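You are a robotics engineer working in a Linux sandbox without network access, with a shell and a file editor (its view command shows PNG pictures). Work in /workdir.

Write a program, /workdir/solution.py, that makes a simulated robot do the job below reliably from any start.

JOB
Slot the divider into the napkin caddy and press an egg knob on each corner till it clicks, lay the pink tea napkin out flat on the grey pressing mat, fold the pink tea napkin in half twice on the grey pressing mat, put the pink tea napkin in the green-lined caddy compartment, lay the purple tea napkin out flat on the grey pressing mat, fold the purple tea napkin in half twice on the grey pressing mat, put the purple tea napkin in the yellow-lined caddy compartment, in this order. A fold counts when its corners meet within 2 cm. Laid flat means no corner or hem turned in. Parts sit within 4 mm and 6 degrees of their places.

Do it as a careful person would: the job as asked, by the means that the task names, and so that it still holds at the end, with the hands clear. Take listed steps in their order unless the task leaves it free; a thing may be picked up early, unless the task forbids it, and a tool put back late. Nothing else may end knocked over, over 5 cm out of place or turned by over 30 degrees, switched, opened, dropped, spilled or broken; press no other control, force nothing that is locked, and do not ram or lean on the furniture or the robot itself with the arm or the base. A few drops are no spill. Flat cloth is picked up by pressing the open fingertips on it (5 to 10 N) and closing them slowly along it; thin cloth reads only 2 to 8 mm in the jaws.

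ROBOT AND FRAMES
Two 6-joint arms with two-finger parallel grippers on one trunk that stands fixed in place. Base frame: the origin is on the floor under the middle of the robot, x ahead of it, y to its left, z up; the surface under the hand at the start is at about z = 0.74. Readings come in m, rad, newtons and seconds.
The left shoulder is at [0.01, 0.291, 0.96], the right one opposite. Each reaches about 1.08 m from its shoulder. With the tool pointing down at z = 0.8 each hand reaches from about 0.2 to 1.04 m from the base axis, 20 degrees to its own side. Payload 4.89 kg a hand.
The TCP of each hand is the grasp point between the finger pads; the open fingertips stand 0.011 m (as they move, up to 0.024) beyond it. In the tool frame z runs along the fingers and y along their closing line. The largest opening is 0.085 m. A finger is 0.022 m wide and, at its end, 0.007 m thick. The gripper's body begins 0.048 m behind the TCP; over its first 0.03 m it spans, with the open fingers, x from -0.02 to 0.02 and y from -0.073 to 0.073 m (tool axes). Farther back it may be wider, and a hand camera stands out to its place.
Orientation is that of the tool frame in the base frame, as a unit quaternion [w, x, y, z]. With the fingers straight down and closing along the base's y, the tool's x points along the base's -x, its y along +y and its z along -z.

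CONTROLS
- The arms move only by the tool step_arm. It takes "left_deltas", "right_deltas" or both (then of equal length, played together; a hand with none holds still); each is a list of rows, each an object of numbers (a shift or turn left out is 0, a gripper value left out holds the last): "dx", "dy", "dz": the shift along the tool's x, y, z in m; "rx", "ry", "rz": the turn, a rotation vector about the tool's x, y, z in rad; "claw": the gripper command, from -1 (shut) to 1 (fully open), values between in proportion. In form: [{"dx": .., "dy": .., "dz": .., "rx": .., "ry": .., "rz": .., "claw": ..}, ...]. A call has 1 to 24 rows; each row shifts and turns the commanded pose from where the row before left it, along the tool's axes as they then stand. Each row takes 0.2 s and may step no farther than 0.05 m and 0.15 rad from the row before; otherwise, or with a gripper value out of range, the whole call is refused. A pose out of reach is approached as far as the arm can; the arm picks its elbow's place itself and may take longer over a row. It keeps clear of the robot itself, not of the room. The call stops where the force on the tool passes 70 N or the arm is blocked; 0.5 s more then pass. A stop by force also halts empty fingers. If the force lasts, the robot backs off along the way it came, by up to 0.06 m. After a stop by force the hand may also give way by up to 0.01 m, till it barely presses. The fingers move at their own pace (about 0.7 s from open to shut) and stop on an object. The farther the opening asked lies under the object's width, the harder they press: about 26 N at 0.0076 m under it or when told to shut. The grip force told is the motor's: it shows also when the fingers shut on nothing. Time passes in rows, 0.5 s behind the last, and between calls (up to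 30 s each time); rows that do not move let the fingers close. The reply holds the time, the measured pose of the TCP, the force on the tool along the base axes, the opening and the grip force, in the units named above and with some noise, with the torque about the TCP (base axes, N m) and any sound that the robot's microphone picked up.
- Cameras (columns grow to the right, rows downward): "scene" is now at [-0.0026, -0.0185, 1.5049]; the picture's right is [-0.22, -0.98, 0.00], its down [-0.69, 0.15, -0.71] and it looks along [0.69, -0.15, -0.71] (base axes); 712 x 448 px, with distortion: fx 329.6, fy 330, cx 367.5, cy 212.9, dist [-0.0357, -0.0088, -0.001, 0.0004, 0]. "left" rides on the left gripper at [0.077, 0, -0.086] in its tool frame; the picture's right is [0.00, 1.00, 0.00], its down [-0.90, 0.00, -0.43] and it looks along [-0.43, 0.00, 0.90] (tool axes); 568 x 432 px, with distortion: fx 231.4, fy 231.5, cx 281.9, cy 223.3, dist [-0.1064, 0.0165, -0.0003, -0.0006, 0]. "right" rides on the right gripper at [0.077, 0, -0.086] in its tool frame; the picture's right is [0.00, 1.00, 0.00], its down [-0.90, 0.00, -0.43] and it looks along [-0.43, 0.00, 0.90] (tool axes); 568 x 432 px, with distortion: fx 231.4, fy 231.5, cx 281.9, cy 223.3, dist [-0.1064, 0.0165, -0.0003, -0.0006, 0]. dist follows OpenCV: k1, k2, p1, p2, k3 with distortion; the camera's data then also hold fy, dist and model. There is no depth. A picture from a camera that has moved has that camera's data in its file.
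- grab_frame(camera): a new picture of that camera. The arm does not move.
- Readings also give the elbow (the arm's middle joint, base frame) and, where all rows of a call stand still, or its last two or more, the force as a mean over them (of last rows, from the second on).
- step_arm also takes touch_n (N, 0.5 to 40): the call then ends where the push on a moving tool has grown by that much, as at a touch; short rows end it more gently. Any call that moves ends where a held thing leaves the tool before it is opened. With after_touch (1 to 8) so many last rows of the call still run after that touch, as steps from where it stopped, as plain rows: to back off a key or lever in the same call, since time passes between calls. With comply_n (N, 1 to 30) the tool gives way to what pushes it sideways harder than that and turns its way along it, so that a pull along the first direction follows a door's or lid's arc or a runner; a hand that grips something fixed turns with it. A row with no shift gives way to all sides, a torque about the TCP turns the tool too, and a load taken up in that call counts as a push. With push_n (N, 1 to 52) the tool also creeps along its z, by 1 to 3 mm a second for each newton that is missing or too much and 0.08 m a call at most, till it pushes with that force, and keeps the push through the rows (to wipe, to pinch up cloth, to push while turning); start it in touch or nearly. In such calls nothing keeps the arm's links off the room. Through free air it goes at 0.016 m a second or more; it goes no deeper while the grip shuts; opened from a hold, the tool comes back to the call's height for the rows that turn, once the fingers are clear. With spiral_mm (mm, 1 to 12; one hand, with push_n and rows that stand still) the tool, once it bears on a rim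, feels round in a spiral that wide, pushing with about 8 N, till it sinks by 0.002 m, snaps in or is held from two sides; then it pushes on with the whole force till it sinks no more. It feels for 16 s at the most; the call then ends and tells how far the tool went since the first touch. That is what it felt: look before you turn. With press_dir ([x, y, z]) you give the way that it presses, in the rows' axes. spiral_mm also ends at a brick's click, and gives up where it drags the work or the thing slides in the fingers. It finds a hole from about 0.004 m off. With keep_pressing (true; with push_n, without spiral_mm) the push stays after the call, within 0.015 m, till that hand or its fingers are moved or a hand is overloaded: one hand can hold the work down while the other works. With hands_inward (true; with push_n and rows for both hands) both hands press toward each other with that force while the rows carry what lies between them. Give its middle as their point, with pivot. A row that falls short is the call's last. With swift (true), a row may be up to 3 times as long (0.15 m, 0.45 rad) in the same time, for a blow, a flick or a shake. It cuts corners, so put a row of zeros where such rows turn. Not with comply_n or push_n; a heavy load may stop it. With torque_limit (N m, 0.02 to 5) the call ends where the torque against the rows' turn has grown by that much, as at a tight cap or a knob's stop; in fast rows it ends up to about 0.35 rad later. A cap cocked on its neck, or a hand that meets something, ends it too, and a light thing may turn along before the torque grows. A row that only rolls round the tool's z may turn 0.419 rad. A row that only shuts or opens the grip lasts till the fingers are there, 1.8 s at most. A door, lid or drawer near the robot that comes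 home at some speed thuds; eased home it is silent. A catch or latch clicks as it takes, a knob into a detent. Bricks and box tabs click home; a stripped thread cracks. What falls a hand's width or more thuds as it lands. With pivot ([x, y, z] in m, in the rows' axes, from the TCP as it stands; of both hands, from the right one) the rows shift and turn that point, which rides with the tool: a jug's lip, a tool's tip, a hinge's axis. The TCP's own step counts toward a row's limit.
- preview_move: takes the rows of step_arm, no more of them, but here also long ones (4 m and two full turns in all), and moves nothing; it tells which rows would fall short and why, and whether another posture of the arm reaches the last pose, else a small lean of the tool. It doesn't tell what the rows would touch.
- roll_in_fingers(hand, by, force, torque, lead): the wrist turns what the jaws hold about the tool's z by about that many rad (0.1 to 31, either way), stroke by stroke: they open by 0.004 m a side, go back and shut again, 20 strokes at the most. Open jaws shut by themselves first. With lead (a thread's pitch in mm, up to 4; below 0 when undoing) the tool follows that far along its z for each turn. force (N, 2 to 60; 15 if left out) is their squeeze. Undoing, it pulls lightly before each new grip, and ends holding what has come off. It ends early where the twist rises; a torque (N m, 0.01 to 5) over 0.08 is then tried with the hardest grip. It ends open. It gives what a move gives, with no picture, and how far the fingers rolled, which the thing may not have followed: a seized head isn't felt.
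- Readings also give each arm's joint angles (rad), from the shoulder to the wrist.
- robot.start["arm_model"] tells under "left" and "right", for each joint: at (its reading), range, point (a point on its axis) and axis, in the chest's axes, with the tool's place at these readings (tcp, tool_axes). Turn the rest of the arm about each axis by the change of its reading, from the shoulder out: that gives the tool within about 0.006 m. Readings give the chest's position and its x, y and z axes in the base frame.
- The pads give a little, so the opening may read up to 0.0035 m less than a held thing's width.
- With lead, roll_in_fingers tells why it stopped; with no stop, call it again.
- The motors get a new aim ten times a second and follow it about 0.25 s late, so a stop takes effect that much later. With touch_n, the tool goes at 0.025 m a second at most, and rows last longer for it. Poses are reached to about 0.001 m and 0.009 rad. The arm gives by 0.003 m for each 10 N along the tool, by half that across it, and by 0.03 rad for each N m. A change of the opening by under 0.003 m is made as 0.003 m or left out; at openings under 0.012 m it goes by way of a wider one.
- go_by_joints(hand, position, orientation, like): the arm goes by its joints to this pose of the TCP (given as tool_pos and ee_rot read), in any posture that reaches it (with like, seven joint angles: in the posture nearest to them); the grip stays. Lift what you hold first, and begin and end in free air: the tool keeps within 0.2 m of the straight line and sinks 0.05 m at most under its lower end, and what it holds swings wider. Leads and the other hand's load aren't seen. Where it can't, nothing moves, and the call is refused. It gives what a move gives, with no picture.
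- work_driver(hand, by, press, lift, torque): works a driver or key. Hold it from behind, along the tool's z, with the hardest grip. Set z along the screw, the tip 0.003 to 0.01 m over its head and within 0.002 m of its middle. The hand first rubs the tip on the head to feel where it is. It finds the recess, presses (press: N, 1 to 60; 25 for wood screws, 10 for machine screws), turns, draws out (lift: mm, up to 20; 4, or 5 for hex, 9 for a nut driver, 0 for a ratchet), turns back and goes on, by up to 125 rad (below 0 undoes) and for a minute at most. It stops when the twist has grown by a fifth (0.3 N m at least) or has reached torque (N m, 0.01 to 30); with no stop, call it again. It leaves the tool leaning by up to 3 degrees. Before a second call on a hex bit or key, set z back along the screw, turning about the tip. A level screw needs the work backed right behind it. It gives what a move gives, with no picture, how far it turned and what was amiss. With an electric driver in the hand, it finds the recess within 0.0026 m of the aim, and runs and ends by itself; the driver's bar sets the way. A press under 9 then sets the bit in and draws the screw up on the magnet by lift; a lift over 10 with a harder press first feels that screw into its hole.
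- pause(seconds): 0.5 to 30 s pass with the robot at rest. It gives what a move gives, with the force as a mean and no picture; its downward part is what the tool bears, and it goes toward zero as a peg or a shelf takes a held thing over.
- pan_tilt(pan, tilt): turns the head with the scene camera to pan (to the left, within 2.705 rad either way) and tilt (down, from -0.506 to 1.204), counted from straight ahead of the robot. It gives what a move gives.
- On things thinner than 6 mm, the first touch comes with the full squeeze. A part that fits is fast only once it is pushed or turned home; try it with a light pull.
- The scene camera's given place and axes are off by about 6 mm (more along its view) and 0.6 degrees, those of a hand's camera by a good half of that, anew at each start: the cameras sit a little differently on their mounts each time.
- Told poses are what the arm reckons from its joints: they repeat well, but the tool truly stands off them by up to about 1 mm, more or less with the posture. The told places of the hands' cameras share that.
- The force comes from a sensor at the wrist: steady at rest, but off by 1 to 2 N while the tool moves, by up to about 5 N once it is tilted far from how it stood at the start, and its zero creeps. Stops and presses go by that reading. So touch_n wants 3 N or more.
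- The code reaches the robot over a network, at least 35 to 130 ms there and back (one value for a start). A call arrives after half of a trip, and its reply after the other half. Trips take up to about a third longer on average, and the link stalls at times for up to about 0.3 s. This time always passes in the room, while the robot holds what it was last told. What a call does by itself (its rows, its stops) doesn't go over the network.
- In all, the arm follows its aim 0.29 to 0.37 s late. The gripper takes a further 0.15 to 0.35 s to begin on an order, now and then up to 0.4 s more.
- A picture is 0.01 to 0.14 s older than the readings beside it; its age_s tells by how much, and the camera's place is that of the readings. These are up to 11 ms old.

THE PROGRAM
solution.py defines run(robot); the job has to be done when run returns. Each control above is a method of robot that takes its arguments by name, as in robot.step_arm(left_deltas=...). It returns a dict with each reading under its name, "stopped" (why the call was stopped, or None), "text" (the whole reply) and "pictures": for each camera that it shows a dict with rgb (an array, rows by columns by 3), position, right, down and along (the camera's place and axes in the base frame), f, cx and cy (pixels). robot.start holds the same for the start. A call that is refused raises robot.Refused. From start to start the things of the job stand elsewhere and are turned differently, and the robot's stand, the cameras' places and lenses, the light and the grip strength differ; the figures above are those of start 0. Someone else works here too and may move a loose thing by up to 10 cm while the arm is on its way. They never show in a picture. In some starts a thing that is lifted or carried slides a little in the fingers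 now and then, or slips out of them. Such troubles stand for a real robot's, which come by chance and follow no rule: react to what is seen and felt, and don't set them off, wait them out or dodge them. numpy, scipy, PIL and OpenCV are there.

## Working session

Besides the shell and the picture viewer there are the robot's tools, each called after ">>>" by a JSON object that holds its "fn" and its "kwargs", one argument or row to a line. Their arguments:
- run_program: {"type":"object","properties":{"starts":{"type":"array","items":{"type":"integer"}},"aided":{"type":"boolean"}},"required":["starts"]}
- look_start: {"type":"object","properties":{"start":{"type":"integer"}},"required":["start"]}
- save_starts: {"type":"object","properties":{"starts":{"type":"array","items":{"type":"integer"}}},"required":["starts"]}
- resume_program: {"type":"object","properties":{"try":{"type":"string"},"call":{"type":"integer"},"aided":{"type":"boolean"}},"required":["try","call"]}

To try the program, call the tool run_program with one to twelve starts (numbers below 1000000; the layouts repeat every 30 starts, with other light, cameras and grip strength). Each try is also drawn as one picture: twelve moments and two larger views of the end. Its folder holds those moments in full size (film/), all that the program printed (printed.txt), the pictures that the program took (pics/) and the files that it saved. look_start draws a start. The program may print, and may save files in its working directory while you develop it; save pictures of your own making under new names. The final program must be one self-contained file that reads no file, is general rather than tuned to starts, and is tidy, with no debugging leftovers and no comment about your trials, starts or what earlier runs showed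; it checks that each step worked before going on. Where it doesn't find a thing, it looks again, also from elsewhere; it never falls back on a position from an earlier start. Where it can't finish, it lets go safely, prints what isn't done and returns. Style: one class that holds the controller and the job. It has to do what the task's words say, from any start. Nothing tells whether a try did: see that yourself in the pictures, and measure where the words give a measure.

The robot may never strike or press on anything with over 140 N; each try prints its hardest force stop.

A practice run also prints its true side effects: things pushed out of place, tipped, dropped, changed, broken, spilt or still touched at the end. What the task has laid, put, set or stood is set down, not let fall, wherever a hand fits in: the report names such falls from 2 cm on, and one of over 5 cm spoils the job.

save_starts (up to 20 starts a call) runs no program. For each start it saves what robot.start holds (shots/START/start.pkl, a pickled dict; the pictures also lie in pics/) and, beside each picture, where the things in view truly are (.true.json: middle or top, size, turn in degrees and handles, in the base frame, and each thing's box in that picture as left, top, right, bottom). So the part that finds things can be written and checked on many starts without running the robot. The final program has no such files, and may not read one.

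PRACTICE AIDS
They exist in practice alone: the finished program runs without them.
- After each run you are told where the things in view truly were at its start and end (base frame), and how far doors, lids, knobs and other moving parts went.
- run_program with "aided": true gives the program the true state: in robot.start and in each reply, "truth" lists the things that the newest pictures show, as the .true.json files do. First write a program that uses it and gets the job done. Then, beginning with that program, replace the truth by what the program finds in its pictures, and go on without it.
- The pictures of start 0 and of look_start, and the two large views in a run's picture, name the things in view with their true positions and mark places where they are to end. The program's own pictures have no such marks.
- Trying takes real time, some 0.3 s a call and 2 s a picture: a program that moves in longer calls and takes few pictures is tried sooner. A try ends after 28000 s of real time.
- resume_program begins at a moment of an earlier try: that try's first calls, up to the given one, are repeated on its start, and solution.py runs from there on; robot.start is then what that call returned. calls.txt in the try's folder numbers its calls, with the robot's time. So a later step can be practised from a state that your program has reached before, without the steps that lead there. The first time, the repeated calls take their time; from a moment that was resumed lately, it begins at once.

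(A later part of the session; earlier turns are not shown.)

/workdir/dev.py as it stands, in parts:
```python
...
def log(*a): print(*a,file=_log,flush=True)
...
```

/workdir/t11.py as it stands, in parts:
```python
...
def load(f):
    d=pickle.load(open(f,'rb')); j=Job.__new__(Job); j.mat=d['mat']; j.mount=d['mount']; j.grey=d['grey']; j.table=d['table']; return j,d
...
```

```bash
cd /workdir && cat src/70_fold.py src/99_run.py dev.py dbg.py cal.py e25.py build.sh t11.py t13.py t20.py seq.py h.py mont.py
```

```text
    # -------------------------------------------------------------- folding

    def corners_of(self, outline):
        """The outline's corners as [[near left, near right], [far left, far right]]."""
        corners = self.quadrangle(outline)
        first = int(np.argmin(corners[:, 0] + np.roll(corners, -1, axis=0)[:, 0]))
        return np.roll(corners, -first, axis=0)[[[0, 1], [3, 2]]]

    def fold(self, ends, choices):
        """Pinch both ends of a fold line, lift the halves off the mat and lay them down one on the other,
        the crest ahead. True if no hand missed or lost the cloth."""
        x = np.clip(0.64, self.mat[0] - 0.02, self.mat[0] + 0.13)
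        for points in (ends, ends[::-1]):
            turn = self.wrap(np.pi / 2 - self.bearing(points[0] - points[1]))
            track = partial(self.drag_track, turn=turn, length=NAPKIN / 2, x=x, y=self.mat[1], tilt=CREST_TILT)
            grips = self.pair_grips(points, self.across(self.unit(points[0] - points[1])), PINCH, track, choices)
            if grips and abs(turn) < 2.0:
                show_fold(self, grips, points, turn)
                self.park()
                return self.drag(grips, PINCH, track)
        return False

    def fold_first(self, outline):
        """Fold the near half onto the far one, a little short of it."""
        near, far = self.corners_of(outline)
        outward = self.unit(near[0] + far[0] - near[1] - far[1])
        points = []
        for hand, start, end in zip(HANDS, near, far):
            half = (NAPKIN + np.linalg.norm(end - start)) / 4
            middle = start + (half - LEDGE / 2 - 0.001) * self.unit(end - start)
            points.append(self.brim(outline, middle, SIDE[hand] * outward) - 0.016 * SIDE[hand] * outward)
        return self.fold(points, LEANS)

    def nudge(self, points, shifts):
        """Press lightly on the upper layer at two points and slide them."""
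        stroke = Stroke(0.0, 0.0, None, 0.0, NUDGE_FORCE)
        grips = self.pair_grips(points, self.across(self.unit(points[0] - points[1])), stroke)
        if grips and self.bear_down(grips, stroke):
            self.reach_poses({hand: self.pose[hand] + [*shift, 0, 0, 0, 0] for hand, shift in zip(HANDS, shifts)},
                             step=0.003, rest=1)
        self.rise(HANDS, 0.018)

    def fold_second(self, outline):
        """Fold the halved napkin across, with one pinch on the ledge of its lower layer and one at its spine."""
        near, far = self.corners_of(outline)
        ahead = self.across(self.unit(near[1] - near[0]))
        hem = self.brim(outline, near.mean(axis=0), -ahead)
        spine = self.brim(outline, hem + (far.mean(axis=0) - hem) @ ahead * ahead, ahead)
        return self.fold([spine - 0.0145 * ahead, hem + 0.012 * ahead], [leans for leans in LEANS if min(leans) > 0.2])

    # -------------------------------------------------------------- stowing

    def stow(self, outline, sign):
        """Take the folded napkin by its spine and draw it over the caddy's wall into a compartment."""
        stroke = SPINE_PLOUGH
        far = self.corners_of(outline)[1]
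        normal = self.across(self.unit(far[1] - far[0]))
        centre = self.placed(self.caddy, [sign * COMPARTMENT, 0.0])
        inward = self.wrap(self.caddy[2], np.pi) - np.pi / 2
        turn = self.wrap(inward - self.bearing(normal))
        grips = {"right": (self.brim(outline, far.mean(axis=0), normal), normal, self.bearing(normal) + np.pi / 2, 0.0)}
        show_fold(self, grips, None, turn)
        if not self.take(grips, stroke):
            return False
        middle, hold = self.hold(grips, stroke)
        way = self.heading(inward)
        end = 0.082 + stroke.anchor
        track = [(*middle, 0.05, 0.0), (*(middle - 0.03 * normal), 0.17, 0.0), (*(centre - 0.135 * way), 0.17, turn),
                 (*(centre - 0.125 * way), 0.13, turn), (*(centre - 0.06 * way), 0.085, turn), (*(centre + 0.03 * way), 0.05, turn),
                 (*(centre + (end + 0.008) * way), 0.03, turn), (*(centre + end * way), 0.018, turn, *(-STOW_TILT * way))]
        self.carry(hold, track[:3], 0.03); self.shoot('scene'); truth(self, 'hang')
        kept = self.carry(hold, track[3:], 0.025)
        self.release(["right"])
        return kept

def run(robot):
    Job(robot).run()

import time
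np.set_printoptions(precision=4, suppress=True, linewidth=170)
_log=open('log.txt','w')
def log(*a): print(*a,file=_log,flush=True)
class Spy:
    def __init__(s, robot):
        s.r=robot; s.start=robot.start; s.Refused=robot.Refused; s.truth=robot.start.get('truth'); s.t0=time.time(); s.quiet=False
        if 'left_tool_pos' not in s.start: s.start=robot.pause(seconds=0.5)
    def __getattr__(s, n):
        f=getattr(s.r,n)
        def g(**k):
            L=f(**k)
            if n=='grab_frame': s.truth=L.get('truth')
            if n=='step_arm' and not s.quiet:
                used=[h for h in HANDS if h+'_deltas' in k]
                extra=[l.replace('the force on the tool changed by as much as was asked','TOUCH').split('; the commanded')[0][:120] for l in L['text'].split('\n') if not l.startswith(('left_','right_','chest','head','clock','left joints allow','right joints allow'))]
                log('  . t=%.1f/%.0f n%d'%(L['clock'],time.time()-s.t0,len(k[used[0]+'_deltas'])),*['%s %.4f %.4f %.4f f%+.1f%+.1f%+.1f o%.1f g%.0f'%(h[0],*L[h+'_tool_pos'],*L[h+'_ft_force'],1000*L[h+'_opening'],L[h+'_gripper_force']) for h in used],{a:b for a,b in k.items() if 'deltas' not in a} or '',extra or '')
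            return L
        return g
    def things(s,n): return [t for t in (s.truth or []) if t['name']==n]
    def nap(s,ref=None):
        L=s.things('tea napkin')
        if ref is not None and L: L=[min(L,key=lambda t:np.linalg.norm(np.array(t['centre'][:2])-ref[:2]))]
        for n in L: log('   TRUE nap',n['centre'],n['own_corners'],n['lies_open'],n['top_z'])
        return L[0] if L else None
import pickle
_n=[0]
def draw(j,colour,outline,grips=None,*info):
    r=j.robot; pic=r.last; c=j.last_c=j.box(outline)[0]; v=j.overhead(pic,c,0.24,MAT_Z,0.0012)
    im=np.ascontiguousarray(np.clip(v['rgb'],0,255).astype(np.uint8)); px=lambda p:tuple(np.round((np.array(p[:2])-v['xy'][0,0])/v['cell']).astype(int).tolist())
    P=outline[j.vertices(outline)]
    for p in P: cv2.circle(im,px(p),2,(255,255,0),-1)
    L=r.things('tea napkin'); n=min(L,key=lambda t:np.linalg.norm(np.array(t['centre'][:2])-c)) if L else None
    if n:
        for p in n['own_corners']: cv2.circle(im,px(p),5,(0,255,0),1)
    for h,g in (grips or {}).items(): cv2.line(im,px(g[0]),px(g[0]-0.02*g[1]),(0,0,255) if h=='left' else (0,0,0),2)
    im=np.ascontiguousarray(im.transpose(1,0,2)[::-1,::-1]); _n[0]+=1
    cv2.putText(im,'%.2f/%s'%(j.spread(outline),n and n['lies_open']),(290,14),0,0.5,(255,255,255),1)
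    cv2.imwrite('d%02d.png'%_n[0],im[...,::-1]); pickle.dump(dict(colour=colour,outline=outline,nap=n,mat=j.mat,pic={k:v for k,v in pic.items() if k!='tool'},mount=j.mount,grey=j.grey,table=j.table),open('d%02d.pkl'%_n[0],'wb'))
    log('DRAW',_n[0],colour,'spread %.2f'%j.spread(outline),n and (n['lies_open'],n['top_z'],n['own_corners']),{h:np.round([*g[0],*g[2:]],2).tolist() for h,g in (grips or {}).items()},info)
_shoot=Job.shoot
def _s(j,c):
    p=_shoot(j,c); j.robot.last=p; return p
Job.shoot=_s
def truth(j,tag=''):
    L=j.robot.things('tea napkin')
    if not L: return
    ref=j.fingertips(j.pose['right'])[:2] if tag=='hang' else j.last_c if tag=='final' else j.mat[:2]
    n=min(L,key=lambda t:np.linalg.norm(np.array(t['centre'][:2])-ref)); C=np.array(n['own_corners'])
    D=lambda a,b:round(1000*np.linalg.norm(C[a]-C[b]))
    log('TRUE',tag,n['own_corners'],n['lies_open'],n['top_z'],'sides',D(0,1),D(1,2),D(2,3),D(3,0),'diag',D(0,2),D(1,3)); return C
import zlib
RNG=[None]
def seed(robot): RNG[0]=np.random.default_rng(zlib.crc32(repr(robot.start['left_tool_pos']).encode()+repr(robot.start['right_tool_pos']).encode())+SALT)
SALT=0
def choose(*a): return a[RNG[0].integers(len(a))]
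def close(j,place,tag):
    h='left' if place[1]>j.mat[1]+.05 else 'right'; j.park([o for o in HANDS if o!=h])
    p=j.look(h,place,0.19,j.outward(h,place)); _n[0]+=1
    L=j.robot.things('tea napkin'); n=min(L,key=lambda t:np.linalg.norm(np.array(t['centre'][:2])-place[:2])) if L else None
    pickle.dump(dict(tag=tag,place=place,nap=n,mat=j.mat,pic={k:v for k,v in p.items() if k!='tool'},mount=j.mount,grey=j.grey,table=j.table),open('c%02d.pkl'%_n[0],'wb'))
def stroke_options(stroke): return {'push_n':stroke.force} if PUSHMODE[0] else {}
PUSHMODE=[False]
def lifted(j,hold,track,stroke): pass
def let_down(j,hold,stroke): j.release(list(hold))
def show_flaws(j,colour,o,flaws,combed): draw(j,colour,o,{i:(f[1],-f[2]*f[0]/.02,0,0) for i,f in enumerate(flaws)},'flaws',[round(1000*f[0]) for f in flaws],'combed',combed,COMB)
def show_fold(j,grips,points,turn): log('GRIPS',grips,points,turn)
def snap(j,tag,place):
    _n[0]+=1; L=j.robot.things('tea napkin'); n=min(L,key=lambda t:np.linalg.norm(np.array(t['centre'][:2])-place[:2])) if L else None
    pickle.dump(dict(tag=tag,place=place,nap=n,mat=j.mat,pic={k:v for k,v in j.robot.last.items() if k!='tool'},mount=j.mount,grey=j.grey,table=j.table),open('c%02d.pkl'%_n[0],'wb'))
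def assemble(j):
    j.survey(); j.slot_divider(); j.fit_eggs(); log('ASSEMBLED',j.reading['clock'],time.time()-j.robot.t0)
    log('CAL',repr(dict(mat=j.mat.tolist(),table=j.table.tolist(),caddy=j.caddy.tolist(),mount={k:v.tolist() for k,v in j.mount.items()},grey={k:v.tolist() for k,v in j.grey.items()})))
CAL={7: {'mat': [0.6530049715528541, -0.057406982176180066, -0.0026841793129621723], 'table': [[0.40513256192207336, 0.4717038571834564], [0.41348496079444885, -0.6809312701225281], [1.107506513595581, -0.6759021282196045], [1.0991541147232056, 0.4767330288887024]], 'caddy': [0.7046112100323852, -0.40693086584778104, 0.22828477558718882], 'mount': {'scene': [-0.004251605796085337, -0.007203695822637044, 0.005314558698838561, 0.005236782305878348, 0.011551761984909108, -0.013657497035944093], 'left': [0.0033544328449401453, 0.002385045476990825, -0.0007225677313585302, 0.0023720868645312363, -0.0020798586016756685, -0.003608421295084473], 'right': [0.0019034917568444395, 0.003480463771203856, 0.00473934385754194, 0.0018381465108865036, 0.0008841955947604983, 0.0035109276153128415]}, 'grey': {'scene': [0.056456565856933594, 0.15369701385498047], 'left': [0.05908918380737305, 0.03698563575744629], 'right': [0.057704925537109375, 0.1313638687133789]}}, 13: {'mat': [0.7527936487930557, -0.1582329087929334, -0.0020919052118840895], 'table': [[0.5260000228881836, -0.7480000257492065], [1.2100000381469727, -0.7480000257492065], [1.2100000381469727, 0.3999999761581421], [0.5260000228881836, 0.3999999761581421]], 'caddy': [0.8942524872809291, -0.46517913774625236, -2.9839158843683133], 'mount': {'scene': [-0.0009947125382675443, 0.007583349851579515, -0.004676387376875192, -0.0015262549419842008, -0.005631980852613109, -0.012201197511535672], 'left': [-0.001200641764753573, 0.0006069022840287865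, 0.007434596331019827, -0.0041738584972179004, -0.00505909744442489, -0.0008280846717041543], 'right': [0.0009889539750944402, 0.002081375591890173, -0.0018364012371460047, 0.0011303722074437444, -0.0034159205677666703, -0.0016193311817441363]}, 'grey': {'scene': [0.06233787536621094, 0.15778255462646484], 'left': [0.05752277374267578, 0.09660792350769043], 'right': [0.09230279922485352, 0.18780207633972168]}}, 28: {'mat': [0.7523368183033905, -0.1068078252257131, 0.001276587730877494], 'table': [[0.5219999551773071, 0.4239997863769531], [0.5219999551773071, -0.7079999446868896], [1.1899999380111694, -0.7079999446868896], [1.1899999380111694, 0.4239997863769531]], 'caddy': [0.850139397735433, -0.4740791945919543, -2.7622799853868827], 'mount': {'scene': [-0.0011393312418977813, 0.007018397791082833, -0.012169140210252526, -0.002112323979594024, 0.007416469472745592, -0.0012400536944930508], 'left': [0.0005077412427971289, 0.0029668649284366635, -0.004263504648588017, -0.001370586792803101, 0.003672773159394772, 0.0008737084059836081], 'right': [0.0003161073959339844, 0.0010231730926139172, -0.006578649122176576, -0.0027506814975691444, 0.0008416132744320706, 0.006511224756409434]}, 'grey': {'scene': [0.08059310913085938, 0.18865346908569336], 'left': [0.07525920867919922, 0.09308147430419922], 'right': [0.07764434814453125, 0.1490020751953125]}}}
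def calibrated(j,s):
    c=CAL[s]
    j.mat,j.table,j.caddy=(np.array(c[k]) for k in ('mat','table','caddy'))
    j.mount={k:np.array(v) for k,v in c['mount'].items()}; j.grey={k:np.array(v) for k,v in c['grey'].items()}
    return j
V={}
def lifted(j,hold,track,stroke):
    if stroke is PINCH:
        j.carry(hold,track[:1])
        for h in hold: j.shoot(h); snap(j,'lift'+h,j.fingertips(j.pose[h])[:2])
        truth(j,'lift')
def let_down(j,hold,stroke):
    if stroke is PINCH and V['sweep']:
        j.reach_poses({h:j.shifted(h,-.003) for h in hold}); j.set_jaws(hold,.0125)
        j.reach_poses({h:j.pose[h]+[.028,0,0,0,0,0] for h in hold},step=.007); j.reach_poses({h:j.shifted(h,.04) for h in hold},step=.02)
    else: j.release(list(hold))
def peek(j,places,tag,height=.16):
    goals={h:j.viewpoint(h,p,height,j.outward(h,p)) for h,p in places.items()}
    j.park([h for h in HANDS if h not in goals]); j.travel(goals,JAW,.86)
    for h,p in places.items(): j.shoot(h); snap(j,tag,p)
def offsets(j,tag,top,bottom):
    C=truth(j,tag); d=C[top]-C[bottom]; log('OFFS',tag,(1000*d).round().tolist(),V); return C
def rest(j,colour,o,sign):
    global CREST_TILT,NUDGE_FORCE
    C=truth(j,'flat'); top=np.argsort(C[:,0])[:2]; bottom=np.argsort(C[:,0])[2:]; top=top[np.argsort(-C[top,1])]; bottom=bottom[np.argsort(-C[bottom,1])]
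    log('QUAD',j.corners_of(o).round(4).tolist(),top,bottom)
    V['tilt'],V['sweep']=choose((0.,0),(0.,1),(.45,0)); CREST_TILT=V['tilt']
    ok=j.fold_first(o); o=j.see_napkin(colour,j.mat[:2]); draw(j,colour,o,None,'fold1',ok)
    if not ok: return False
    C=offsets(j,'fold1',top,bottom)
    for k in range(3):
        peek(j,dict(zip(HANDS,C[bottom,:2])),'fold1_%d'%k); C=truth(j,'peek')
        ahead=j.across(j.unit(C[bottom[1],:2]-C[bottom[0],:2])); left=j.across(ahead)
        d=C[bottom,:2]+LEDGE*ahead-C[top,:2]; side=np.mean(d@left); d=np.outer(d@ahead,ahead)+side*left
        if k==2 or np.abs(d).max()>.05 or abs(side)<.003 and np.abs(d@ahead).max()<.004: break
        NUDGE_FORCE=V['nudge']=choose(2.,4.); log('NUDGE',(1000*d).round().tolist())
        j.nudge([C[t,:2]+.025*ahead-.025*SIDE[h]*left for h,t in zip(HANDS,top)],d); j.shoot('right'); C=offsets(j,'nudged',top,bottom)
    o=j.see_napkin(colour,j.mat[:2]); draw(j,colour,o,None,'half'); offsets(j,'half',top,bottom)
    V['tilt'],V['sweep']=choose((0.,0),(0.,1),(.45,0)); CREST_TILT=V['tilt']
    ok=j.fold_second(o); o=j.see_napkin(colour,j.mat[:2]); draw(j,colour,o,None,'fold2',ok)
    def spread4(tag):
        C=truth(j,tag); log('FOUR',tag,round(1000*max(np.linalg.norm(a-b) for a in C for b in C)),(1000*(C[[bottom[0],top[0],top[1],bottom[1]]]-C.mean(axis=0))).round().tolist(),V); return C
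    C=spread4('fold2')
    if not ok or j.spread(o)>.36: return False
    peek(j,{'right':C.mean(axis=0)[:2]},'fold2')
    j.caddy_keep=j.caddy.copy()
    if sign>0: j.locate_caddy()
    ok=j.stow(o,sign); o=j.see_napkin(colour,j.placed(j.caddy,[sign*COMPARTMENT,0])); draw(j,colour,o,None,'stow',ok); spread4('final')
    return True
def run(robot):
    global COMB
    r=Spy(robot); j=Job(r); seed(robot); PUSHMODE[0]=choose(False,False,True); log('PUSHMODE',PUSHMODE)
    log('WALL',time.time())
    if np.allclose(robot.start['left_tool_pos'],[0.6093, 0.2003, 1.0179],atol=3e-4) and np.allclose(robot.start['right_tool_pos'],[0.6362, -0.2971, 0.9897],atol=3e-4): return
    try:
        assemble(j)
        for colour,sign in (('pink',1),('purple',-1)):
            near=None
            for _ in range(3):
                if time.time()-r.t0>2100: raise j.Stuck('time')
                COMB=choose((0.,7.),(-.0005,7.),(-.0011,7.))
                if rest(j,colour,j.flatten(colour,near),sign): break
                near=j.mat[:2]
            else: break
    except j.Stuck as e: log('STUCK',e)
    j.park(); log('END',j.reading['clock'],time.time()-r.t0)
_sn=Job.see_napkin
def _see(j,c,n):
    if time.time()-j.robot.t0>2700: raise j.Stuck('time')
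    return _sn(j,c,n)
Job.see_napkin=_see
#!/bin/bash
# build.sh            -> final program ; build.sh exp.py -> dev program
cd /workdir
if [ -z "$1" ]; then cat src/*.py > solution.py; else cat $(ls src/*.py | grep -v 99_run) dev.py dbg.py cal.py "$@" > solution.py; fi
python3 -m py_compile solution.py
import sys,pickle,numpy as np,cv2,glob
src=''.join(open(f).read() for f in sorted(glob.glob('src/*.py')))
log=truth=draw=lambda *a:0; exec(src)
def load(f):
    d=pickle.load(open(f,'rb')); j=Job.__new__(Job); j.mat=d['mat']; j.mount=d['mount']; j.grey=d['grey']; j.table=d['table']; return j,d
if __name__=='__main__':
    T=[]
    for f in sys.argv[2:]:
        j,d=load(f); v=j.overhead(d['pic'],d['place'][:2],0.06,MAT_Z+0.002,0.0004)
        im=np.ascontiguousarray(np.clip(v['rgb'],0,255).astype(np.uint8)); px=lambda p:tuple(np.round((np.array(p[:2])-v['xy'][0,0])/v['cell']).astype(int).tolist())
        if d['nap']:
            for p in d['nap']['own_corners']: cv2.circle(im,px(j.on_plane(d['pic'],j.project(d['pic'],np.array(p)),MAT_Z+.002)),3,(0,255,0),1)
        im=np.ascontiguousarray(im.transpose(1,0,2)[::-1,::-1]); cv2.putText(im,f[9:-4]+' '+d['tag'],(4,14),0,0.45,(255,255,0),1); T.append(im)
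    c=int(sys.argv[1]); T+=[T[0]*0]*(-len(T)%c)
    cv2.imwrite('tmp/m.png',np.vstack([np.hstack(T[i:i+c]) for i in range(0,len(T),c)])[...,::-1])
import re,glob,sys
for d in sorted(glob.glob(f'runs/{sys.argv[1]}_*')):
    L=open(d+'/log.txt').read().split('\n'); last=0; out=[]
    for i,l in enumerate(L):
        m=re.search(r'stopped in row (\d+) \((\w+) hand\): the force on the tool passed',l)
        if m:
            h=m.group(2)[0]; p=re.search(' '+h+r' (\S+) (\S+) (\S+) f(\S+) o(\S+)',l); n=re.search(r' n(\d+)',l).group(1); pn=re.search(r"push_n': (\d+)",l)
            out.append('%s r%s/%s (%.2f %.2f %.3f) o%s p%s'%(h,m.group(1),n,*map(float,p.groups()[:3]),p.group(5),pn and pn.group(1)))
    if out: print(d[-2:],' | '.join(out))
import sys,re,glob,numpy as np
from numpy import array
float32=np.float32
np.set_printoptions(precision=2,suppress=True,linewidth=200)
for d in sorted(glob.glob(f'runs/{sys.argv[1]}_*')):
    L=[l.rstrip() for l in open(d+'/log.txt')]
    for i,l in enumerate(L):
        if l.startswith('GRIPS'):
            g=eval(l[6:l.index('}')+1]); P=S=B=None
            for m in L[i+1:i+25]:
                if m.startswith('PRESS') and P is None: P=eval(m[m.index('{'):])
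                if m.startswith('STROKED') and S is None: S=eval(m[m.index('{'):])
                if m.startswith('BITE'): B=eval(m[m.index('{'):]); break
            kind='stow' if len(g)==1 else 'f1' if abs(g['left'][1][0])>.7 else 'f2'
            if kind!=sys.argv[2] or not P: continue
            o=d[-2:]
            for h,(p,n,yaw,lean) in g.items():
                t=np.array([-n[1],n[0]])
                o+=' | %s lean%.2f fz %.1f M %+.2f -> fz %.1f fn %+.1f M %+.2f open %.1f %s'%(h[0],lean,P[h][1][2],np.array(P[h][0][:2])@t,S[h][1][2],np.array(S[h][1][:2])@n,np.array(S[h][0][:2])@t,1000*B[h],'MISS' if B[h]<.001 else '    ')
            print(o)
import sys,re,glob
for d in sorted(glob.glob(f'runs/{sys.argv[1]}_*')):
    out=[];last=None
    for l in open(d+'/log.txt'):
        if l.startswith('DRAW'):
            n,c,sp=l.split()[1],l.split()[2],l.split()[4]
            if "'flaws'" in l: out.append('%s:%s%s'%(n,sp,re.search(r"'flaws', (\[.*?\])",l).group(1).replace(' ',''))+(re.search(r"\((-?[\d.]+), 7",l).group(1) if "'combed', 0" in l else ''))
            elif l.rstrip().endswith('()'):
                if not out or ':'+sp not in out[-1]: out.append('%s:%s'%(n,sp))
                out.append('L%d'%(l.count("'left'")+l.count("'right'")))
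            else: out.append(n+l[l.rindex('('):].strip().replace("'",'').replace(' ',''))
        if l.startswith('BITE False'): out.append('MISS')
    print(d[-2:],' '.join(out)); print()
# offline harness: real source + saved pictures
import sys,pickle,numpy as np,cv2,glob,os,json
from cam import load as _load
from truth import things
np.set_printoptions(precision=4, suppress=True, linewidth=170)
log=truth=draw=lambda *a,**k:0
exec(''.join(open(f).read() for f in sorted(glob.glob('/workdir/src/*.py'))))
def blank():
    j=Job.__new__(Job); j.mount={c:np.zeros(6) for c in ('scene',)+HANDS}; j.grey={c:np.array([.05,.15]) for c in j.mount}; j.table=j.mat=j.caddy=None; return j
def pic(f,jaws=.085):
    p=_load(f); p['name']=f[:-4].split('_')[-1]
    if p['name']!='scene':
        a=np.arctan2(.43,.9); A=np.array([[0,1,0],[-np.cos(a),0,-np.sin(a)],[-np.sin(a),0,np.cos(a)]])
        R=Rotation.from_matrix(np.array([p['right'],p['down'],p['along']]).T@A); p.update(jaws=jaws,tool=(p['position']-R.apply(HAND_CAMERA),R))
    return p
def files(run): return [f for f in sorted(glob.glob(run+'/pics/*.png'),key=lambda f:int(os.path.basename(f).split('_')[0])) if '/000_' not in f]
def surveyed(run):
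    c=run+'/survey.pkl'; j=blank()
    if os.path.exists(c): j.__dict__.update(pickle.load(open(c,'rb'))); return j
    P=[pic(f) for f in files(run)[:7]]; j.mat=j.spot_mat(P[0]); j.table=j.spot_table(P[0]); j.calibrate(P); j.table=j.spot_table(P[0])
    pickle.dump(j.__dict__,open(c,'wb')); return j
def load(f):
    d=pickle.load(open(f,'rb')); j=blank(); j.mat=d['mat']; j.mount=d['mount']; j.grey=d['grey']; j.table=d['table']; return j,d
def ortho(j,p,c,half,z,cell):
    v=j.overhead(p,c,half,z,cell); return v,np.ascontiguousarray(np.clip(v['rgb'],0,255).astype(np.uint8))
def px(v,p): return tuple(np.round((np.array(p[:2])-v['xy'][0,0])/v['cell']).astype(int).tolist())
def up(im,text=''):
    im=np.ascontiguousarray(im.transpose(1,0,2)[::-1,::-1]); cv2.putText(im,text,(4,14),0,0.45,(255,255,0),1); return im
def sheet(T,c,out='tmp/m.png'):
    T=T+[T[0]*0]*(-len(T)%c); cv2.imwrite(out,np.vstack([np.hstack(T[i:i+c]) for i in range(0,len(T),c)])[...,::-1])
import sys, cv2, numpy as np
# usage: mont.py out cols scale files...
out, cols, sc = sys.argv[1], int(sys.argv[2]), float(sys.argv[3])
ims=[]
for f in sys.argv[4:]:
    crop=None
    if ':' in f:
        f,c=f.split(':'); crop=[int(x) for x in c.split(',')]
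    im=cv2.imread(f)
    if crop: im=im[crop[1]:crop[3],crop[0]:crop[2]]
    im=cv2.resize(im,None,fx=sc,fy=sc,interpolation=cv2.INTER_CUBIC if sc>1 else cv2.INTER_AREA)
    cv2.putText(im,f.split('/')[-1][:-4],(4,14),0,0.5,(0,255,255),1)
    ims.append(im)
H=max(i.shape[0] for i in ims); W=max(i.shape[1] for i in ims)
rows=(len(ims)+cols-1)//cols
M=np.zeros((H*rows,W*cols,3),np.uint8)
for k,i in enumerate(ims):
    M[k//cols*H:k//cols*H+i.shape[0],k%cols*W:k%cols*W+i.shape[1]]=i
cv2.imwrite(out,M)
```

```bash
cd /workdir && ls runs | tail -16; cat > t21.py <<'E'
import sys,re,glob
for d in sorted(glob.glob(f'runs/{sys.argv[1]}_*')):
    L=[l.rstrip() for l in open(d+'/log.txt')]
    pm=[l for l in L if l.startswith('PUSHMODE')]
    for i,l in enumerate(L):
        if l.startswith('BITE') and (sys.argv[2] in l):
            k=i
            while not L[k].startswith('PRESS'): k-=1
            print(d[-2:],pm[0][9:] if pm else '',l[:11],l[11:l.index(')')+1])
            for m in L[k-1:i]:
                if m.startswith('  .'): print('     ',re.sub(r' 0\.\d{4} -?0\.\d{4} ',' ',m)[:230])
E
python3 t21.py 047 "False (0.03," | head -90
```

```text
046_start40
046_start41
046_start42
047_start43
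047_start44
047_start45
047_start46
047_start47
047_start48
047_start49
047_start50
047_start51
047_start52
047_start58
047_start60
048_start1
45 [False] BITE False  (0.03, 0.0, None, 0.0, 8.0)
        . t=402.5/569 n3 l 0.7715 f+3.7-0.1+8.5 o30.4 g0 r 0.7711 f-6.0-1.0+13.4 o30.4 g0 {'push_n': 8.0}
        . t=412.4/602 n13 l 0.7723 f+1.4+1.1+8.6 o5.3 g5 r 0.7714 f-2.8-2.5+9.2 o0.0 g34
        . t=413.4/606 n3 l 0.7852 f+1.1+0.2-1.7 o2.5 g22 r 0.7862 f-0.4-0.5-0.9 o0.0 g34  ['stopped in row 3 (right hand): the held thing left the tool']
45 [False] BITE False  (0.03, 0.0, None, 0.0, 8.0)
        . t=475.1/712 n3 l 0.7698 f-0.9+1.3+10.1 o30.4 g0 r 0.7702 f-1.7+0.1+9.7 o29.5 g1 {'push_n': 8.0}
        . t=484.4/738 n13 l 0.7705 f+0.2+0.7+9.9 o5.3 g5 r 0.7707 f+0.1-0.1+8.9 o4.3 g6
        . t=485.6/742 n3 l 0.7839 f+0.4+0.0-0.8 o0.0 g41 r 0.7849 f+0.3+0.3-0.3 o1.5 g42  ['stopped in row 3 (left hand): the held thing left the tool']
45 [False] BITE False  (0.03, 0.0, None, 0.0, 8.0)
        . t=1125.5/1928 n3 l 0.7697 f-1.6+0.7+9.8 o30.1 g1 r 0.7701 f-1.1-0.4+9.0 o30.7 g1 {'push_n': 8.0}
        . t=1135.1/1953 n13 l 0.7706 f+0.3-1.1+8.9 o4.0 g8 r 0.7706 f-2.5+0.0+8.9 o0.0 g34
        . t=1136.3/1956 n3 l 0.7848 f+0.9-0.7+0.5 o1.5 g42 r 0.7848 f+0.4+0.5-0.9 o0.0 g34  ['stopped in row 3 (right hand): the held thing left the tool']
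45 [False] BITE False  (0.03, 0.0, None, 0.0, 8.0)
        . t=1695.8/2658 n3 l 0.7698 f-3.1+0.6+10.5 o30.7 g1 r 0.7701 f-0.2-1.0+8.0 o30.1 g0 {'push_n': 8.0}
        . t=1705.4/2692 n13 l 0.7705 f-2.3-2.2+9.9 o4.3 g6 r 0.7705 f-2.2+0.2+8.5 o0.0 g34
        . t=1707.3/2698 n3 l 0.7837 f+0.3-1.2-0.8 o1.5 g42 r 0.7843 f+1.0+0.1-0.7 o0.0 g33
46 [False] BITE False  (0.03, 0.0, None, 0.0, 8.0)
        . t=603.1/897 n3 l 0.7715 f+0.1+0.4+8.1 o29.6 g0 r 0.7717 f-2.9-0.5+7.5 o30.4 g0 {'push_n': 8.0} ['stops so far: 1, the hardest at 70 N']
        . t=612.2/936 n13 l 0.7722 f-0.7-1.9+9.0 o0.0 g1 r 0.7724 f+0.0-0.1+2.3 o1.6 g38  ['stops so far: 1, the hardest at 70 N']
        . t=613.0/941 n1 l 0.7722 f+0.2-2.0+6.3 o0.0 g1 r 0.7722 f+1.3+0.4+1.9 o1.6 g38  ['stops so far: 1, the hardest at 70 N']
        . t=614.3/946 n3 l 0.7862 f+0.4-0.5+0.4 o0.0 g0 r 0.7860 f-0.1-0.5+0.0 o1.6 g38  ['stops so far: 1, the hardest at 70 N']
46 [False] BITE False  (0.03, 0.0, None, 0.0, 8.0)
        . t=1053.2/1815 n3 l 0.7716 f+1.1-0.1+8.2 o29.9 g0 r 0.7708 f-2.9-0.2+8.6 o30.4 g1 {'push_n': 8.0} ['stops so far: 1, the hardest at 70 N']
        . t=1062.9/1846 n13 l 0.7720 f+1.1-0.8+7.4 o0.0 g31 r 0.7716 f+0.3-1.5+7.5 o2.3 g6  ['stops so far: 1, the hardest at 70 N']
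        . t=1063.9/1850 n3 l 0.7858 f+0.3-0.3+0.6 o0.0 g31 r 0.7861 f+0.1-0.2+0.3 o2.1 g5  ['stops so far: 1, the hardest at 70 N', 'stopped in row 3 (left hand): the held thing left the tool']
49 [False] BITE False  (0.03, 0.0, None, 0.0, 8.0)
        . t=346.6/506 n3 l 0.7692 f-2.4+0.0+11.6 o30.4 g1 r 0.7699 f-3.2-0.9+10.9 o29.9 g0 {'push_n': 8.0}
        . t=356.6/534 n13 l 0.7699 f-1.0-0.2+10.9 o2.1 g14 r 0.7707 f-4.3+1.2+11.1 o2.1 g4
        . t=357.9/539 n3 l 0.7830 f-0.8-0.8-0.3 o1.6 g14 r 0.7838 f-0.3-0.1-0.5 o0.0 g21  ['stopped in row 3 (right hand): the held thing left the tool']
49 [False] BITE False  (0.03, 0.0, None, 0.0, 8.0)
        . t=1263.7/2213 n3 l 0.7710 f+1.3-0.3+9.3 o30.4 g1 r 0.7710 f-4.2-1.6+9.1 o29.9 g1 {'push_n': 8.0}
        . t=1267.8/2227 n13 l 0.7719 f-0.1+0.9+9.1 o1.6 g41 r 0.7713 f-1.9-0.7+6.6 o0.0 g33
        . t=1269.2/2232 n3 l 0.7851 f-0.2-0.5-0.2 o1.6 g40 r 0.7865 f-0.8-0.8-0.1 o0.0 g33
51 [False] BITE False  (0.03, 0.0, None, 0.0, 8.0)
        . t=1019.6/1943 n3 l 0.7697 f-2.7+2.5+12.4 o30.4 g1 r 0.7695 f-0.1-0.7+9.7 o30.0 g1 {'push_n': 8.0} ['stops so far: 2, the hardest at 70 N']
        . t=1029.7/1977 n13 l 0.7705 f+1.4+0.1+8.1 o0.0 g35 r 0.7701 f+1.6-1.9+9.0 o2.4 g5  ['stops so far: 2, the hardest at 70 N']
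        . t=1031.0/1982 n3 l 0.7825 f-0.1+0.9-2.0 o0.0 g34 r 0.7843 f+0.9-0.2-0.7 o1.6 g42  ['stops so far: 2, the hardest at 70 N', 'stopped in row 3 (left hand): the held thing left the tool']
52 [True] BITE False  (0.03, 0.0, None, 0.0, 8.0)
        . t=480.6/710 n3 l 0.7713 f+1.4+1.1+7.9 o30.4 g0 r 0.7712 f-1.5-0.7+6.9 o30.0 g1 {'push_n': 8.0}
        . t=490.2/744 n13 l 0.7717 f+0.9-1.6+6.8 o1.7 g32 r 0.7709 f-2.0+1.1+6.9 o0.3 g0 {'push_n': 8.0}
        . t=491.3/748 n1 l 0.7717 f+1.0-1.6+6.9 o1.7 g32 r 0.7709 f-1.0+1.5+5.2 o0.3 g0
        . t=492.8/753 n3 l 0.7851 f+0.4-0.2-0.5 o1.7 g33 r 0.7863 f-0.2+0.8-0.7 o0.3 g0
52 [True] BITE False  (0.03, 0.0, None, 0.0, 8.0)
        . t=1370.0/2306 n3 l 0.7715 f+2.3+0.6+5.2 o30.0 g0 r 0.7703 f+0.2+0.7+6.7 o30.7 g1 {'push_n': 8.0} ['stops so far: 1, the hardest at 76 N']
        . t=1380.2/2333 n13 l 0.7720 f-1.1+2.1+9.7 o3.3 g4 r 0.7712 f+1.9+0.8+2.3 o0.7 g1 {'push_n': 8.0} ['stops so far: 1, the hardest at 76 N']
        . t=1381.3/2336 n1 l 0.7720 f-0.2+1.4+7.5 o3.3 g4 r 0.7711 f+1.5+0.2+3.5 o0.7 g0  ['stops so far: 1, the hardest at 76 N']
        . t=1382.5/2340 n3 l 0.7864 f+0.8-0.1-0.6 o1.7 g30 r 0.7862 f+0.7+0.2-0.1 o0.3 g0  ['stops so far: 1, the hardest at 76 N', 'stopped in row 3 (right hand): the held thing left the tool']
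60 [False] BITE False  (0.03, 0.0, None, 0.0, 8.0)
        . t=487.2/693 n3 l 0.7704 f-1.2+0.6+8.0 o30.3 g0 r 0.7700 f-1.5+0.3+10.4 o30.0 g1 {'push_n': 8.0}
        . t=495.7/714 n13 l 0.7711 f+0.2-1.8+7.8 o3.3 g11 r 0.7708 f+1.5+0.2+7.5 o1.5 g3
        . t=496.9/718 n3 l 0.7836 f+0.0-0.4-0.8 o2.1 g6 r 0.7848 f+0.1+0.3-0.3 o0.9 g0  ['stopped in row 3 (right hand): the held thing left the tool']
```

```bash
cd /workdir && cat > t22.py <<'E'
import pickle,glob,sys
for f in sorted(glob.glob(f'runs/{sys.argv[1]}_*/c*.pkl')):
    d=pickle.load(open(f,'rb'))
    if d['tag'].startswith(sys.argv[2]): print(f)
E
python3 t22.py 047 fold1_ | wc -l;  python3 t22.py 047 fold2 | wc -l; python3 t11.py 6 $(python3 t22.py 047 fold1_0 | head -24)
```

```text
78
12
```

View /workdir/tmp/m.png

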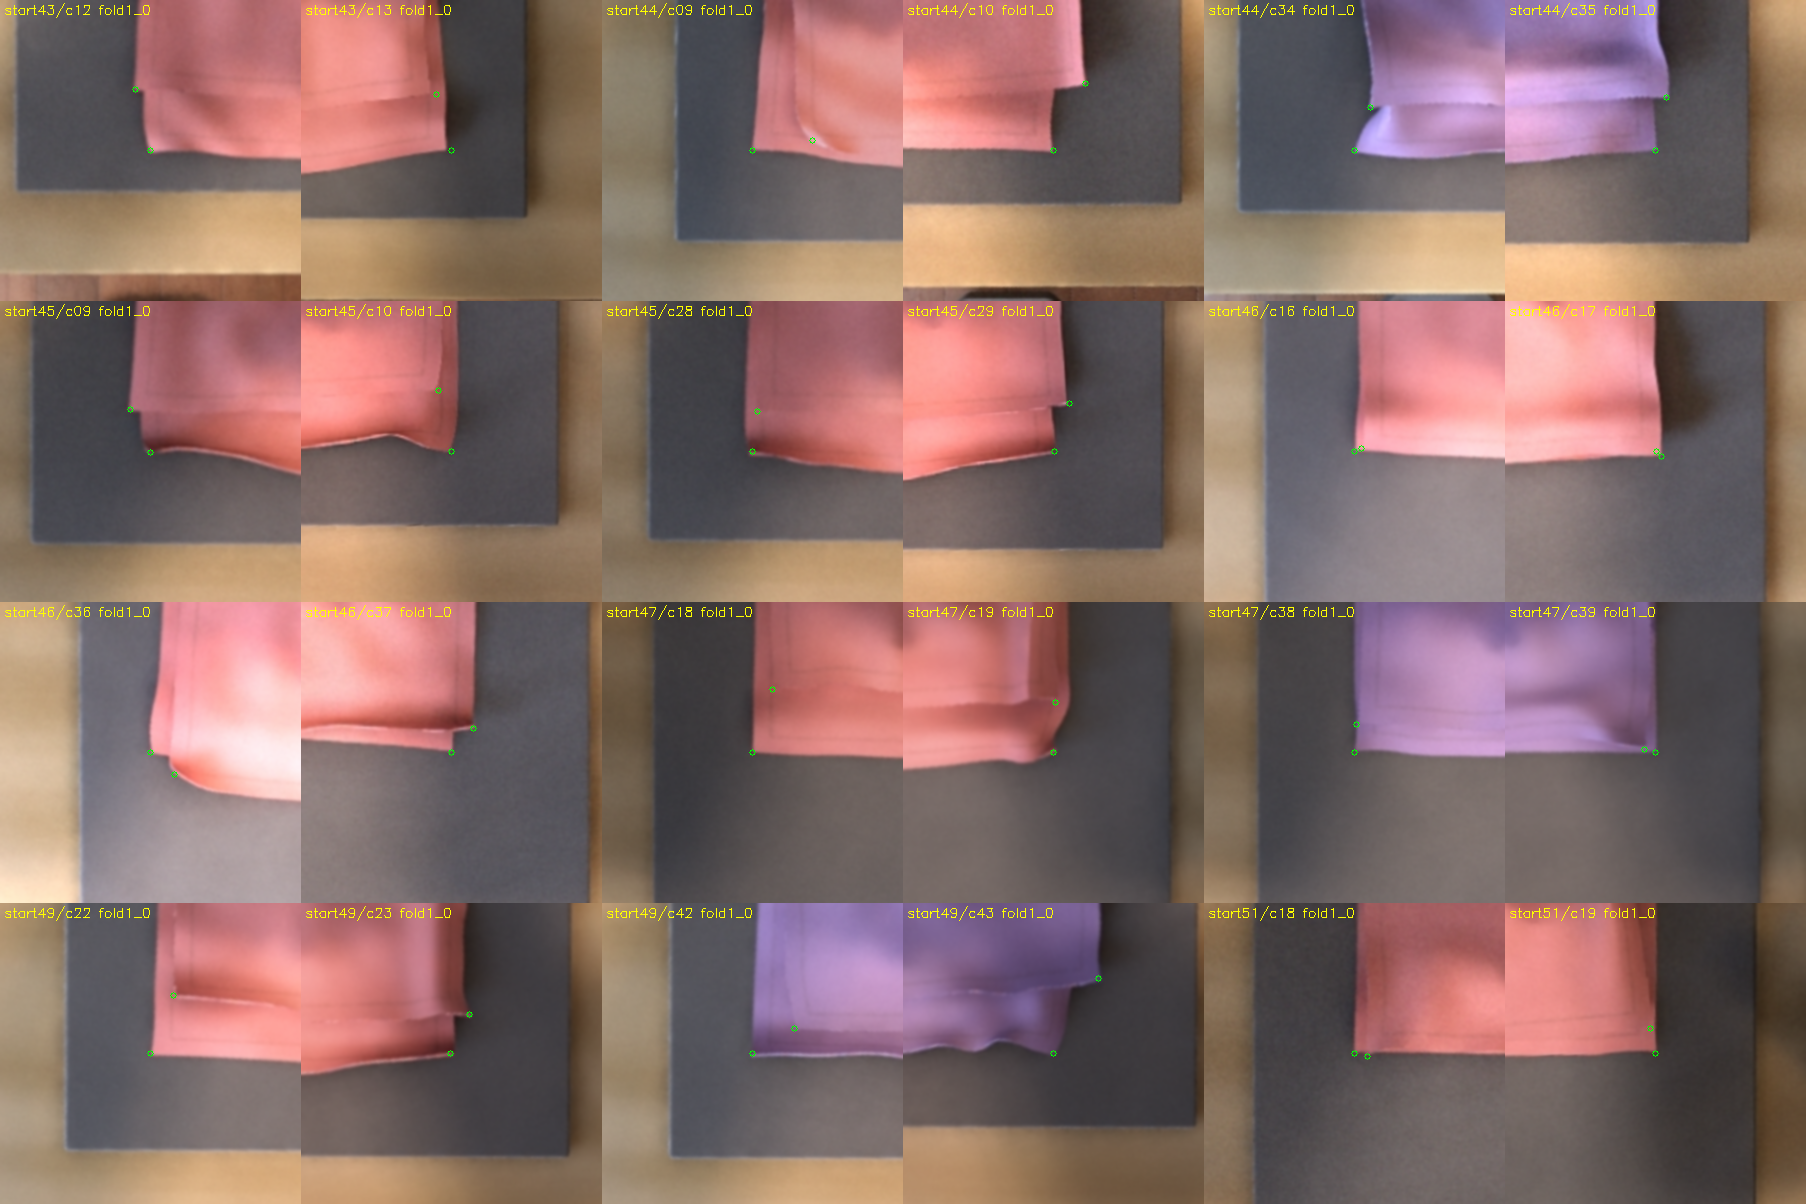

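```bash
cd /workdir && python3 t11.py 6 $(python3 t22.py 047 fold2 | head -24); cp tmp/m.png tmp/m1.png; grep -h "^FOUR" runs/047_*/log.txt | cut -c1-200; for d in runs/047_*; do grep "^DRAW.*'stow'" $d/log.txt | awk -v d=$d '{printf "%s/d%02d.png\n", d, $2}'; done > tmp/l.txt; python3 mont.py tmp/m2.png 5 0.9 $(cat tmp/l.txt); cat tmp/l.txt
```

```text
FOUR fold2 21 [[-2.0, 10.0, 0.0], [-1.0, -10.0, -5.0], [4.0, -9.0, 4.0], [-0.0, 9.0, 0.0]] {'tilt': 0.0, 'sweep': 1, 'nudge': 2.0}
FOUR final 178 [[-86.0, 37.0, -3.0], [70.0, -37.0, -5.0], [62.0, -60.0, -2.0], [-47.0, 60.0, 12.0]] {'tilt': 0.0, 'sweep': 1, 'nudge': 2.0}
FOUR fold2 11 [[-2.0, -2.0, 1.0], [6.0, 4.0, 2.0], [1.0, -3.0, -1.0], [-4.0, 0.0, -0.0]] {'tilt': 0.45, 'sweep': 0, 'nudge': 2.0}
FOUR final 20 [[1.0, 6.0, -0.0], [1.0, -14.0, 4.0], [-2.0, 3.0, -2.0], [-1.0, 4.0, -0.0]] {'tilt': 0.45, 'sweep': 0, 'nudge': 2.0}
FOUR fold2 32 [[-1.0, -15.0, -1.0], [0.0, 15.0, 11.0], [1.0, 4.0, -6.0], [-2.0, -4.0, -2.0]] {'tilt': 0.45, 'sweep': 0, 'nudge': 2.0}
FOUR final 30 [[-5.0, 8.0, 1.0], [15.0, -13.0, 7.0], [-7.0, -3.0, -9.0], [-4.0, 7.0, -1.0]] {'tilt': 0.45, 'sweep': 0, 'nudge': 2.0}
FOUR fold2 280 [[-5.0, 136.0, 7.0], [9.0, 140.0, -4.0], [10.0, -136.0, -2.0], [-12.0, -139.0, -3.0]] {'tilt': 0.0, 'sweep': 1, 'nudge': 4.0}
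FOUR fold2 29 [[2.0, -14.0, 5.0], [-3.0, 8.0, 1.0], [0.0, 14.0, -3.0], [1.0, -8.0, -3.0]] {'tilt': 0.0, 'sweep': 0, 'nudge': 4.0}
FOUR final 22 [[-8.0, 2.0, 4.0], [10.0, -6.0, 3.0], [9.0, 4.0, -4.0], [-10.0, 1.0, -4.0]] {'tilt': 0.0, 'sweep': 0, 'nudge': 4.0}
FOUR fold2 291 [[-0.0, 148.0, -4.0], [-4.0, 132.0, -4.0], [1.0, -136.0, 3.0], [4.0, -144.0, 3.0]] {'tilt': 0.0, 'sweep': 1, 'nudge': 4.0}
FOUR fold2 276 [[10.0, 139.0, -5.0], [16.0, 131.0, 6.0], [-9.0, -135.0, 5.0], [-17.0, -136.0, -7.0]] {'tilt': 0.0, 'sweep': 1, 'nudge': 2.0}
FOUR fold2 14 [[-5.0, -7.0, -3.0], [0.0, -2.0, 9.0], [5.0, 3.0, -3.0], [-2.0, 5.0, -3.0]] {'tilt': 0.0, 'sweep': 0, 'nudge': 2.0}
FOUR final 19 [[-4.0, 6.0, 2.0], [7.0, -6.0, 6.0], [-7.0, -3.0, -6.0], [3.0, 3.0, -4.0]] {'tilt': 0.0, 'sweep': 0, 'nudge': 2.0}
FOUR fold2 126 [[-26.0, 55.0, 7.0], [28.0, -51.0, -0.0], [29.0, -58.0, -4.0], [-30.0, 53.0, -2.0]] {'tilt': 0.45, 'sweep': 0, 'nudge': 2.0}
FOUR final 153 [[48.0, 41.0, 1.0], [-54.0, -50.0, 0.0], [-63.0, -34.0, 6.0], [68.0, 42.0, -8.0]] {'tilt': 0.45, 'sweep': 0, 'nudge': 2.0}
FOUR fold2 17 [[-1.0, -3.0, -3.0], [1.0, 3.0, 12.0], [2.0, 1.0, -4.0], [-2.0, -0.0, -4.0]] {'tilt': 0.0, 'sweep': 0, 'nudge': 4.0}
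FOUR final 21 [[-4.0, -4.0, -1.0], [7.0, -1.0, 13.0], [1.0, 2.0, -5.0], [-3.0, 4.0, -5.0]] {'tilt': 0.0, 'sweep': 0, 'nudge': 4.0}
FOUR fold2 279 [[2.0, 140.0, 2.0], [27.0, 134.0, -5.0], [-9.0, -136.0, 10.0], [-21.0, -138.0, -6.0]] {'tilt': 0.0, 'sweep': 1, 'nudge': 4.0}
FOUR fold2 111 [[-23.0, 41.0, -0.0], [19.0, -51.0, -0.0], [19.0, -45.0, -0.0], [-16.0, 54.0, 1.0]] {'tilt': 0.0, 'sweep': 1, 'nudge': 2.0}
FOUR final 206 [[11.0, 51.0, -5.0], [-56.0, 3.0, 3.0], [-72.0, -68.0, 8.0], [117.0, 14.0, -5.0]] {'tilt': 0.0, 'sweep': 1, 'nudge': 2.0}
FOUR fold2 276 [[-2.0, 139.0, -5.0], [11.0, 133.0, 11.0], [-1.0, -137.0, -1.0], [-10.0, -136.0, -5.0]] {'tilt': 0.45, 'sweep': 0, 'nudge': 4.0}
FOUR fold2 24 [[-3.0, -2.0, 8.0], [-4.0, 9.0, 2.0], [4.0, 5.0, -6.0], [1.0, -13.0, -5.0]] {'tilt': 0.0, 'sweep': 0, 'nudge': 4.0}
FOUR final 24 [[-10.0, -0.0, 9.0], [-0.0, -8.0, 4.0], [8.0, 4.0, -6.0], [3.0, 5.0, -5.0]] {'tilt': 0.0, 'sweep': 0, 'nudge': 4.0}
FOUR fold2 280 [[-14.0, 135.0, 2.0], [-4.0, 141.0, 3.0], [16.0, -138.0, -2.0], [4.0, -137.0, -2.0]] {'tilt': 0.0, 'sweep': 0, 'nudge': 4.0}
FOUR fold2 10 [[-4.0, 1.0, 1.0], [0.0, -2.0, 1.0], [6.0, 0.0, -0.0], [-4.0, 1.0, -0.0]] {'tilt': 0.45, 'sweep': 0, 'nudge': 4.0}
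FOUR final 211 [[59.0, 76.0, -3.0], [-60.0, -91.0, 20.0], [-57.0, -66.0, -4.0], [59.0, 80.0, -12.0]] {'tilt': 0.45, 'sweep': 0, 'nudge': 4.0}
FOUR fold2 15 [[-3.0, -6.0, -3.0], [1.0, 6.0, 5.0], [4.0, -1.0, -3.0], [-2.0, 2.0, 0.0]] {'tilt': 0.0, 'sweep': 1, 'nudge': 4.0}
FOUR final 19 [[-7.0, 1.0, -3.0], [4.0, -11.0, 6.0], [3.0, 5.0, -4.0], [2.0, 7.0, 1.0]] {'tilt': 0.0, 'sweep': 1, 'nudge': 4.0}
FOUR fold2 14 [[-5.0, -1.0, -4.0], [4.0, -0.0, -3.0], [-1.0, -2.0, 9.0], [0.0, 4.0, -4.0]] {'tilt': 0.45, 'sweep': 0, 'nudge': 4.0}
FOUR final 122 [[-42.0, 17.0, -20.0], [31.0, 0.0, 18.0], [62.0, -18.0, 20.0], [-51.0, 0.0, -19.0]] {'tilt': 0.45, 'sweep': 0, 'nudge': 4.0}
runs/047_start43/d21.png
runs/047_start44/d18.png
runs/047_start44/d43.png
runs/047_start45/d37.png
runs/047_start47/d29.png
runs/047_start47/d47.png
runs/047_start49/d33.png
runs/047_start51/d27.png
runs/047_start52/d38.png
runs/047_start58/d19.png
runs/047_start58/d39.png
runs/047_start60/d40.png
```

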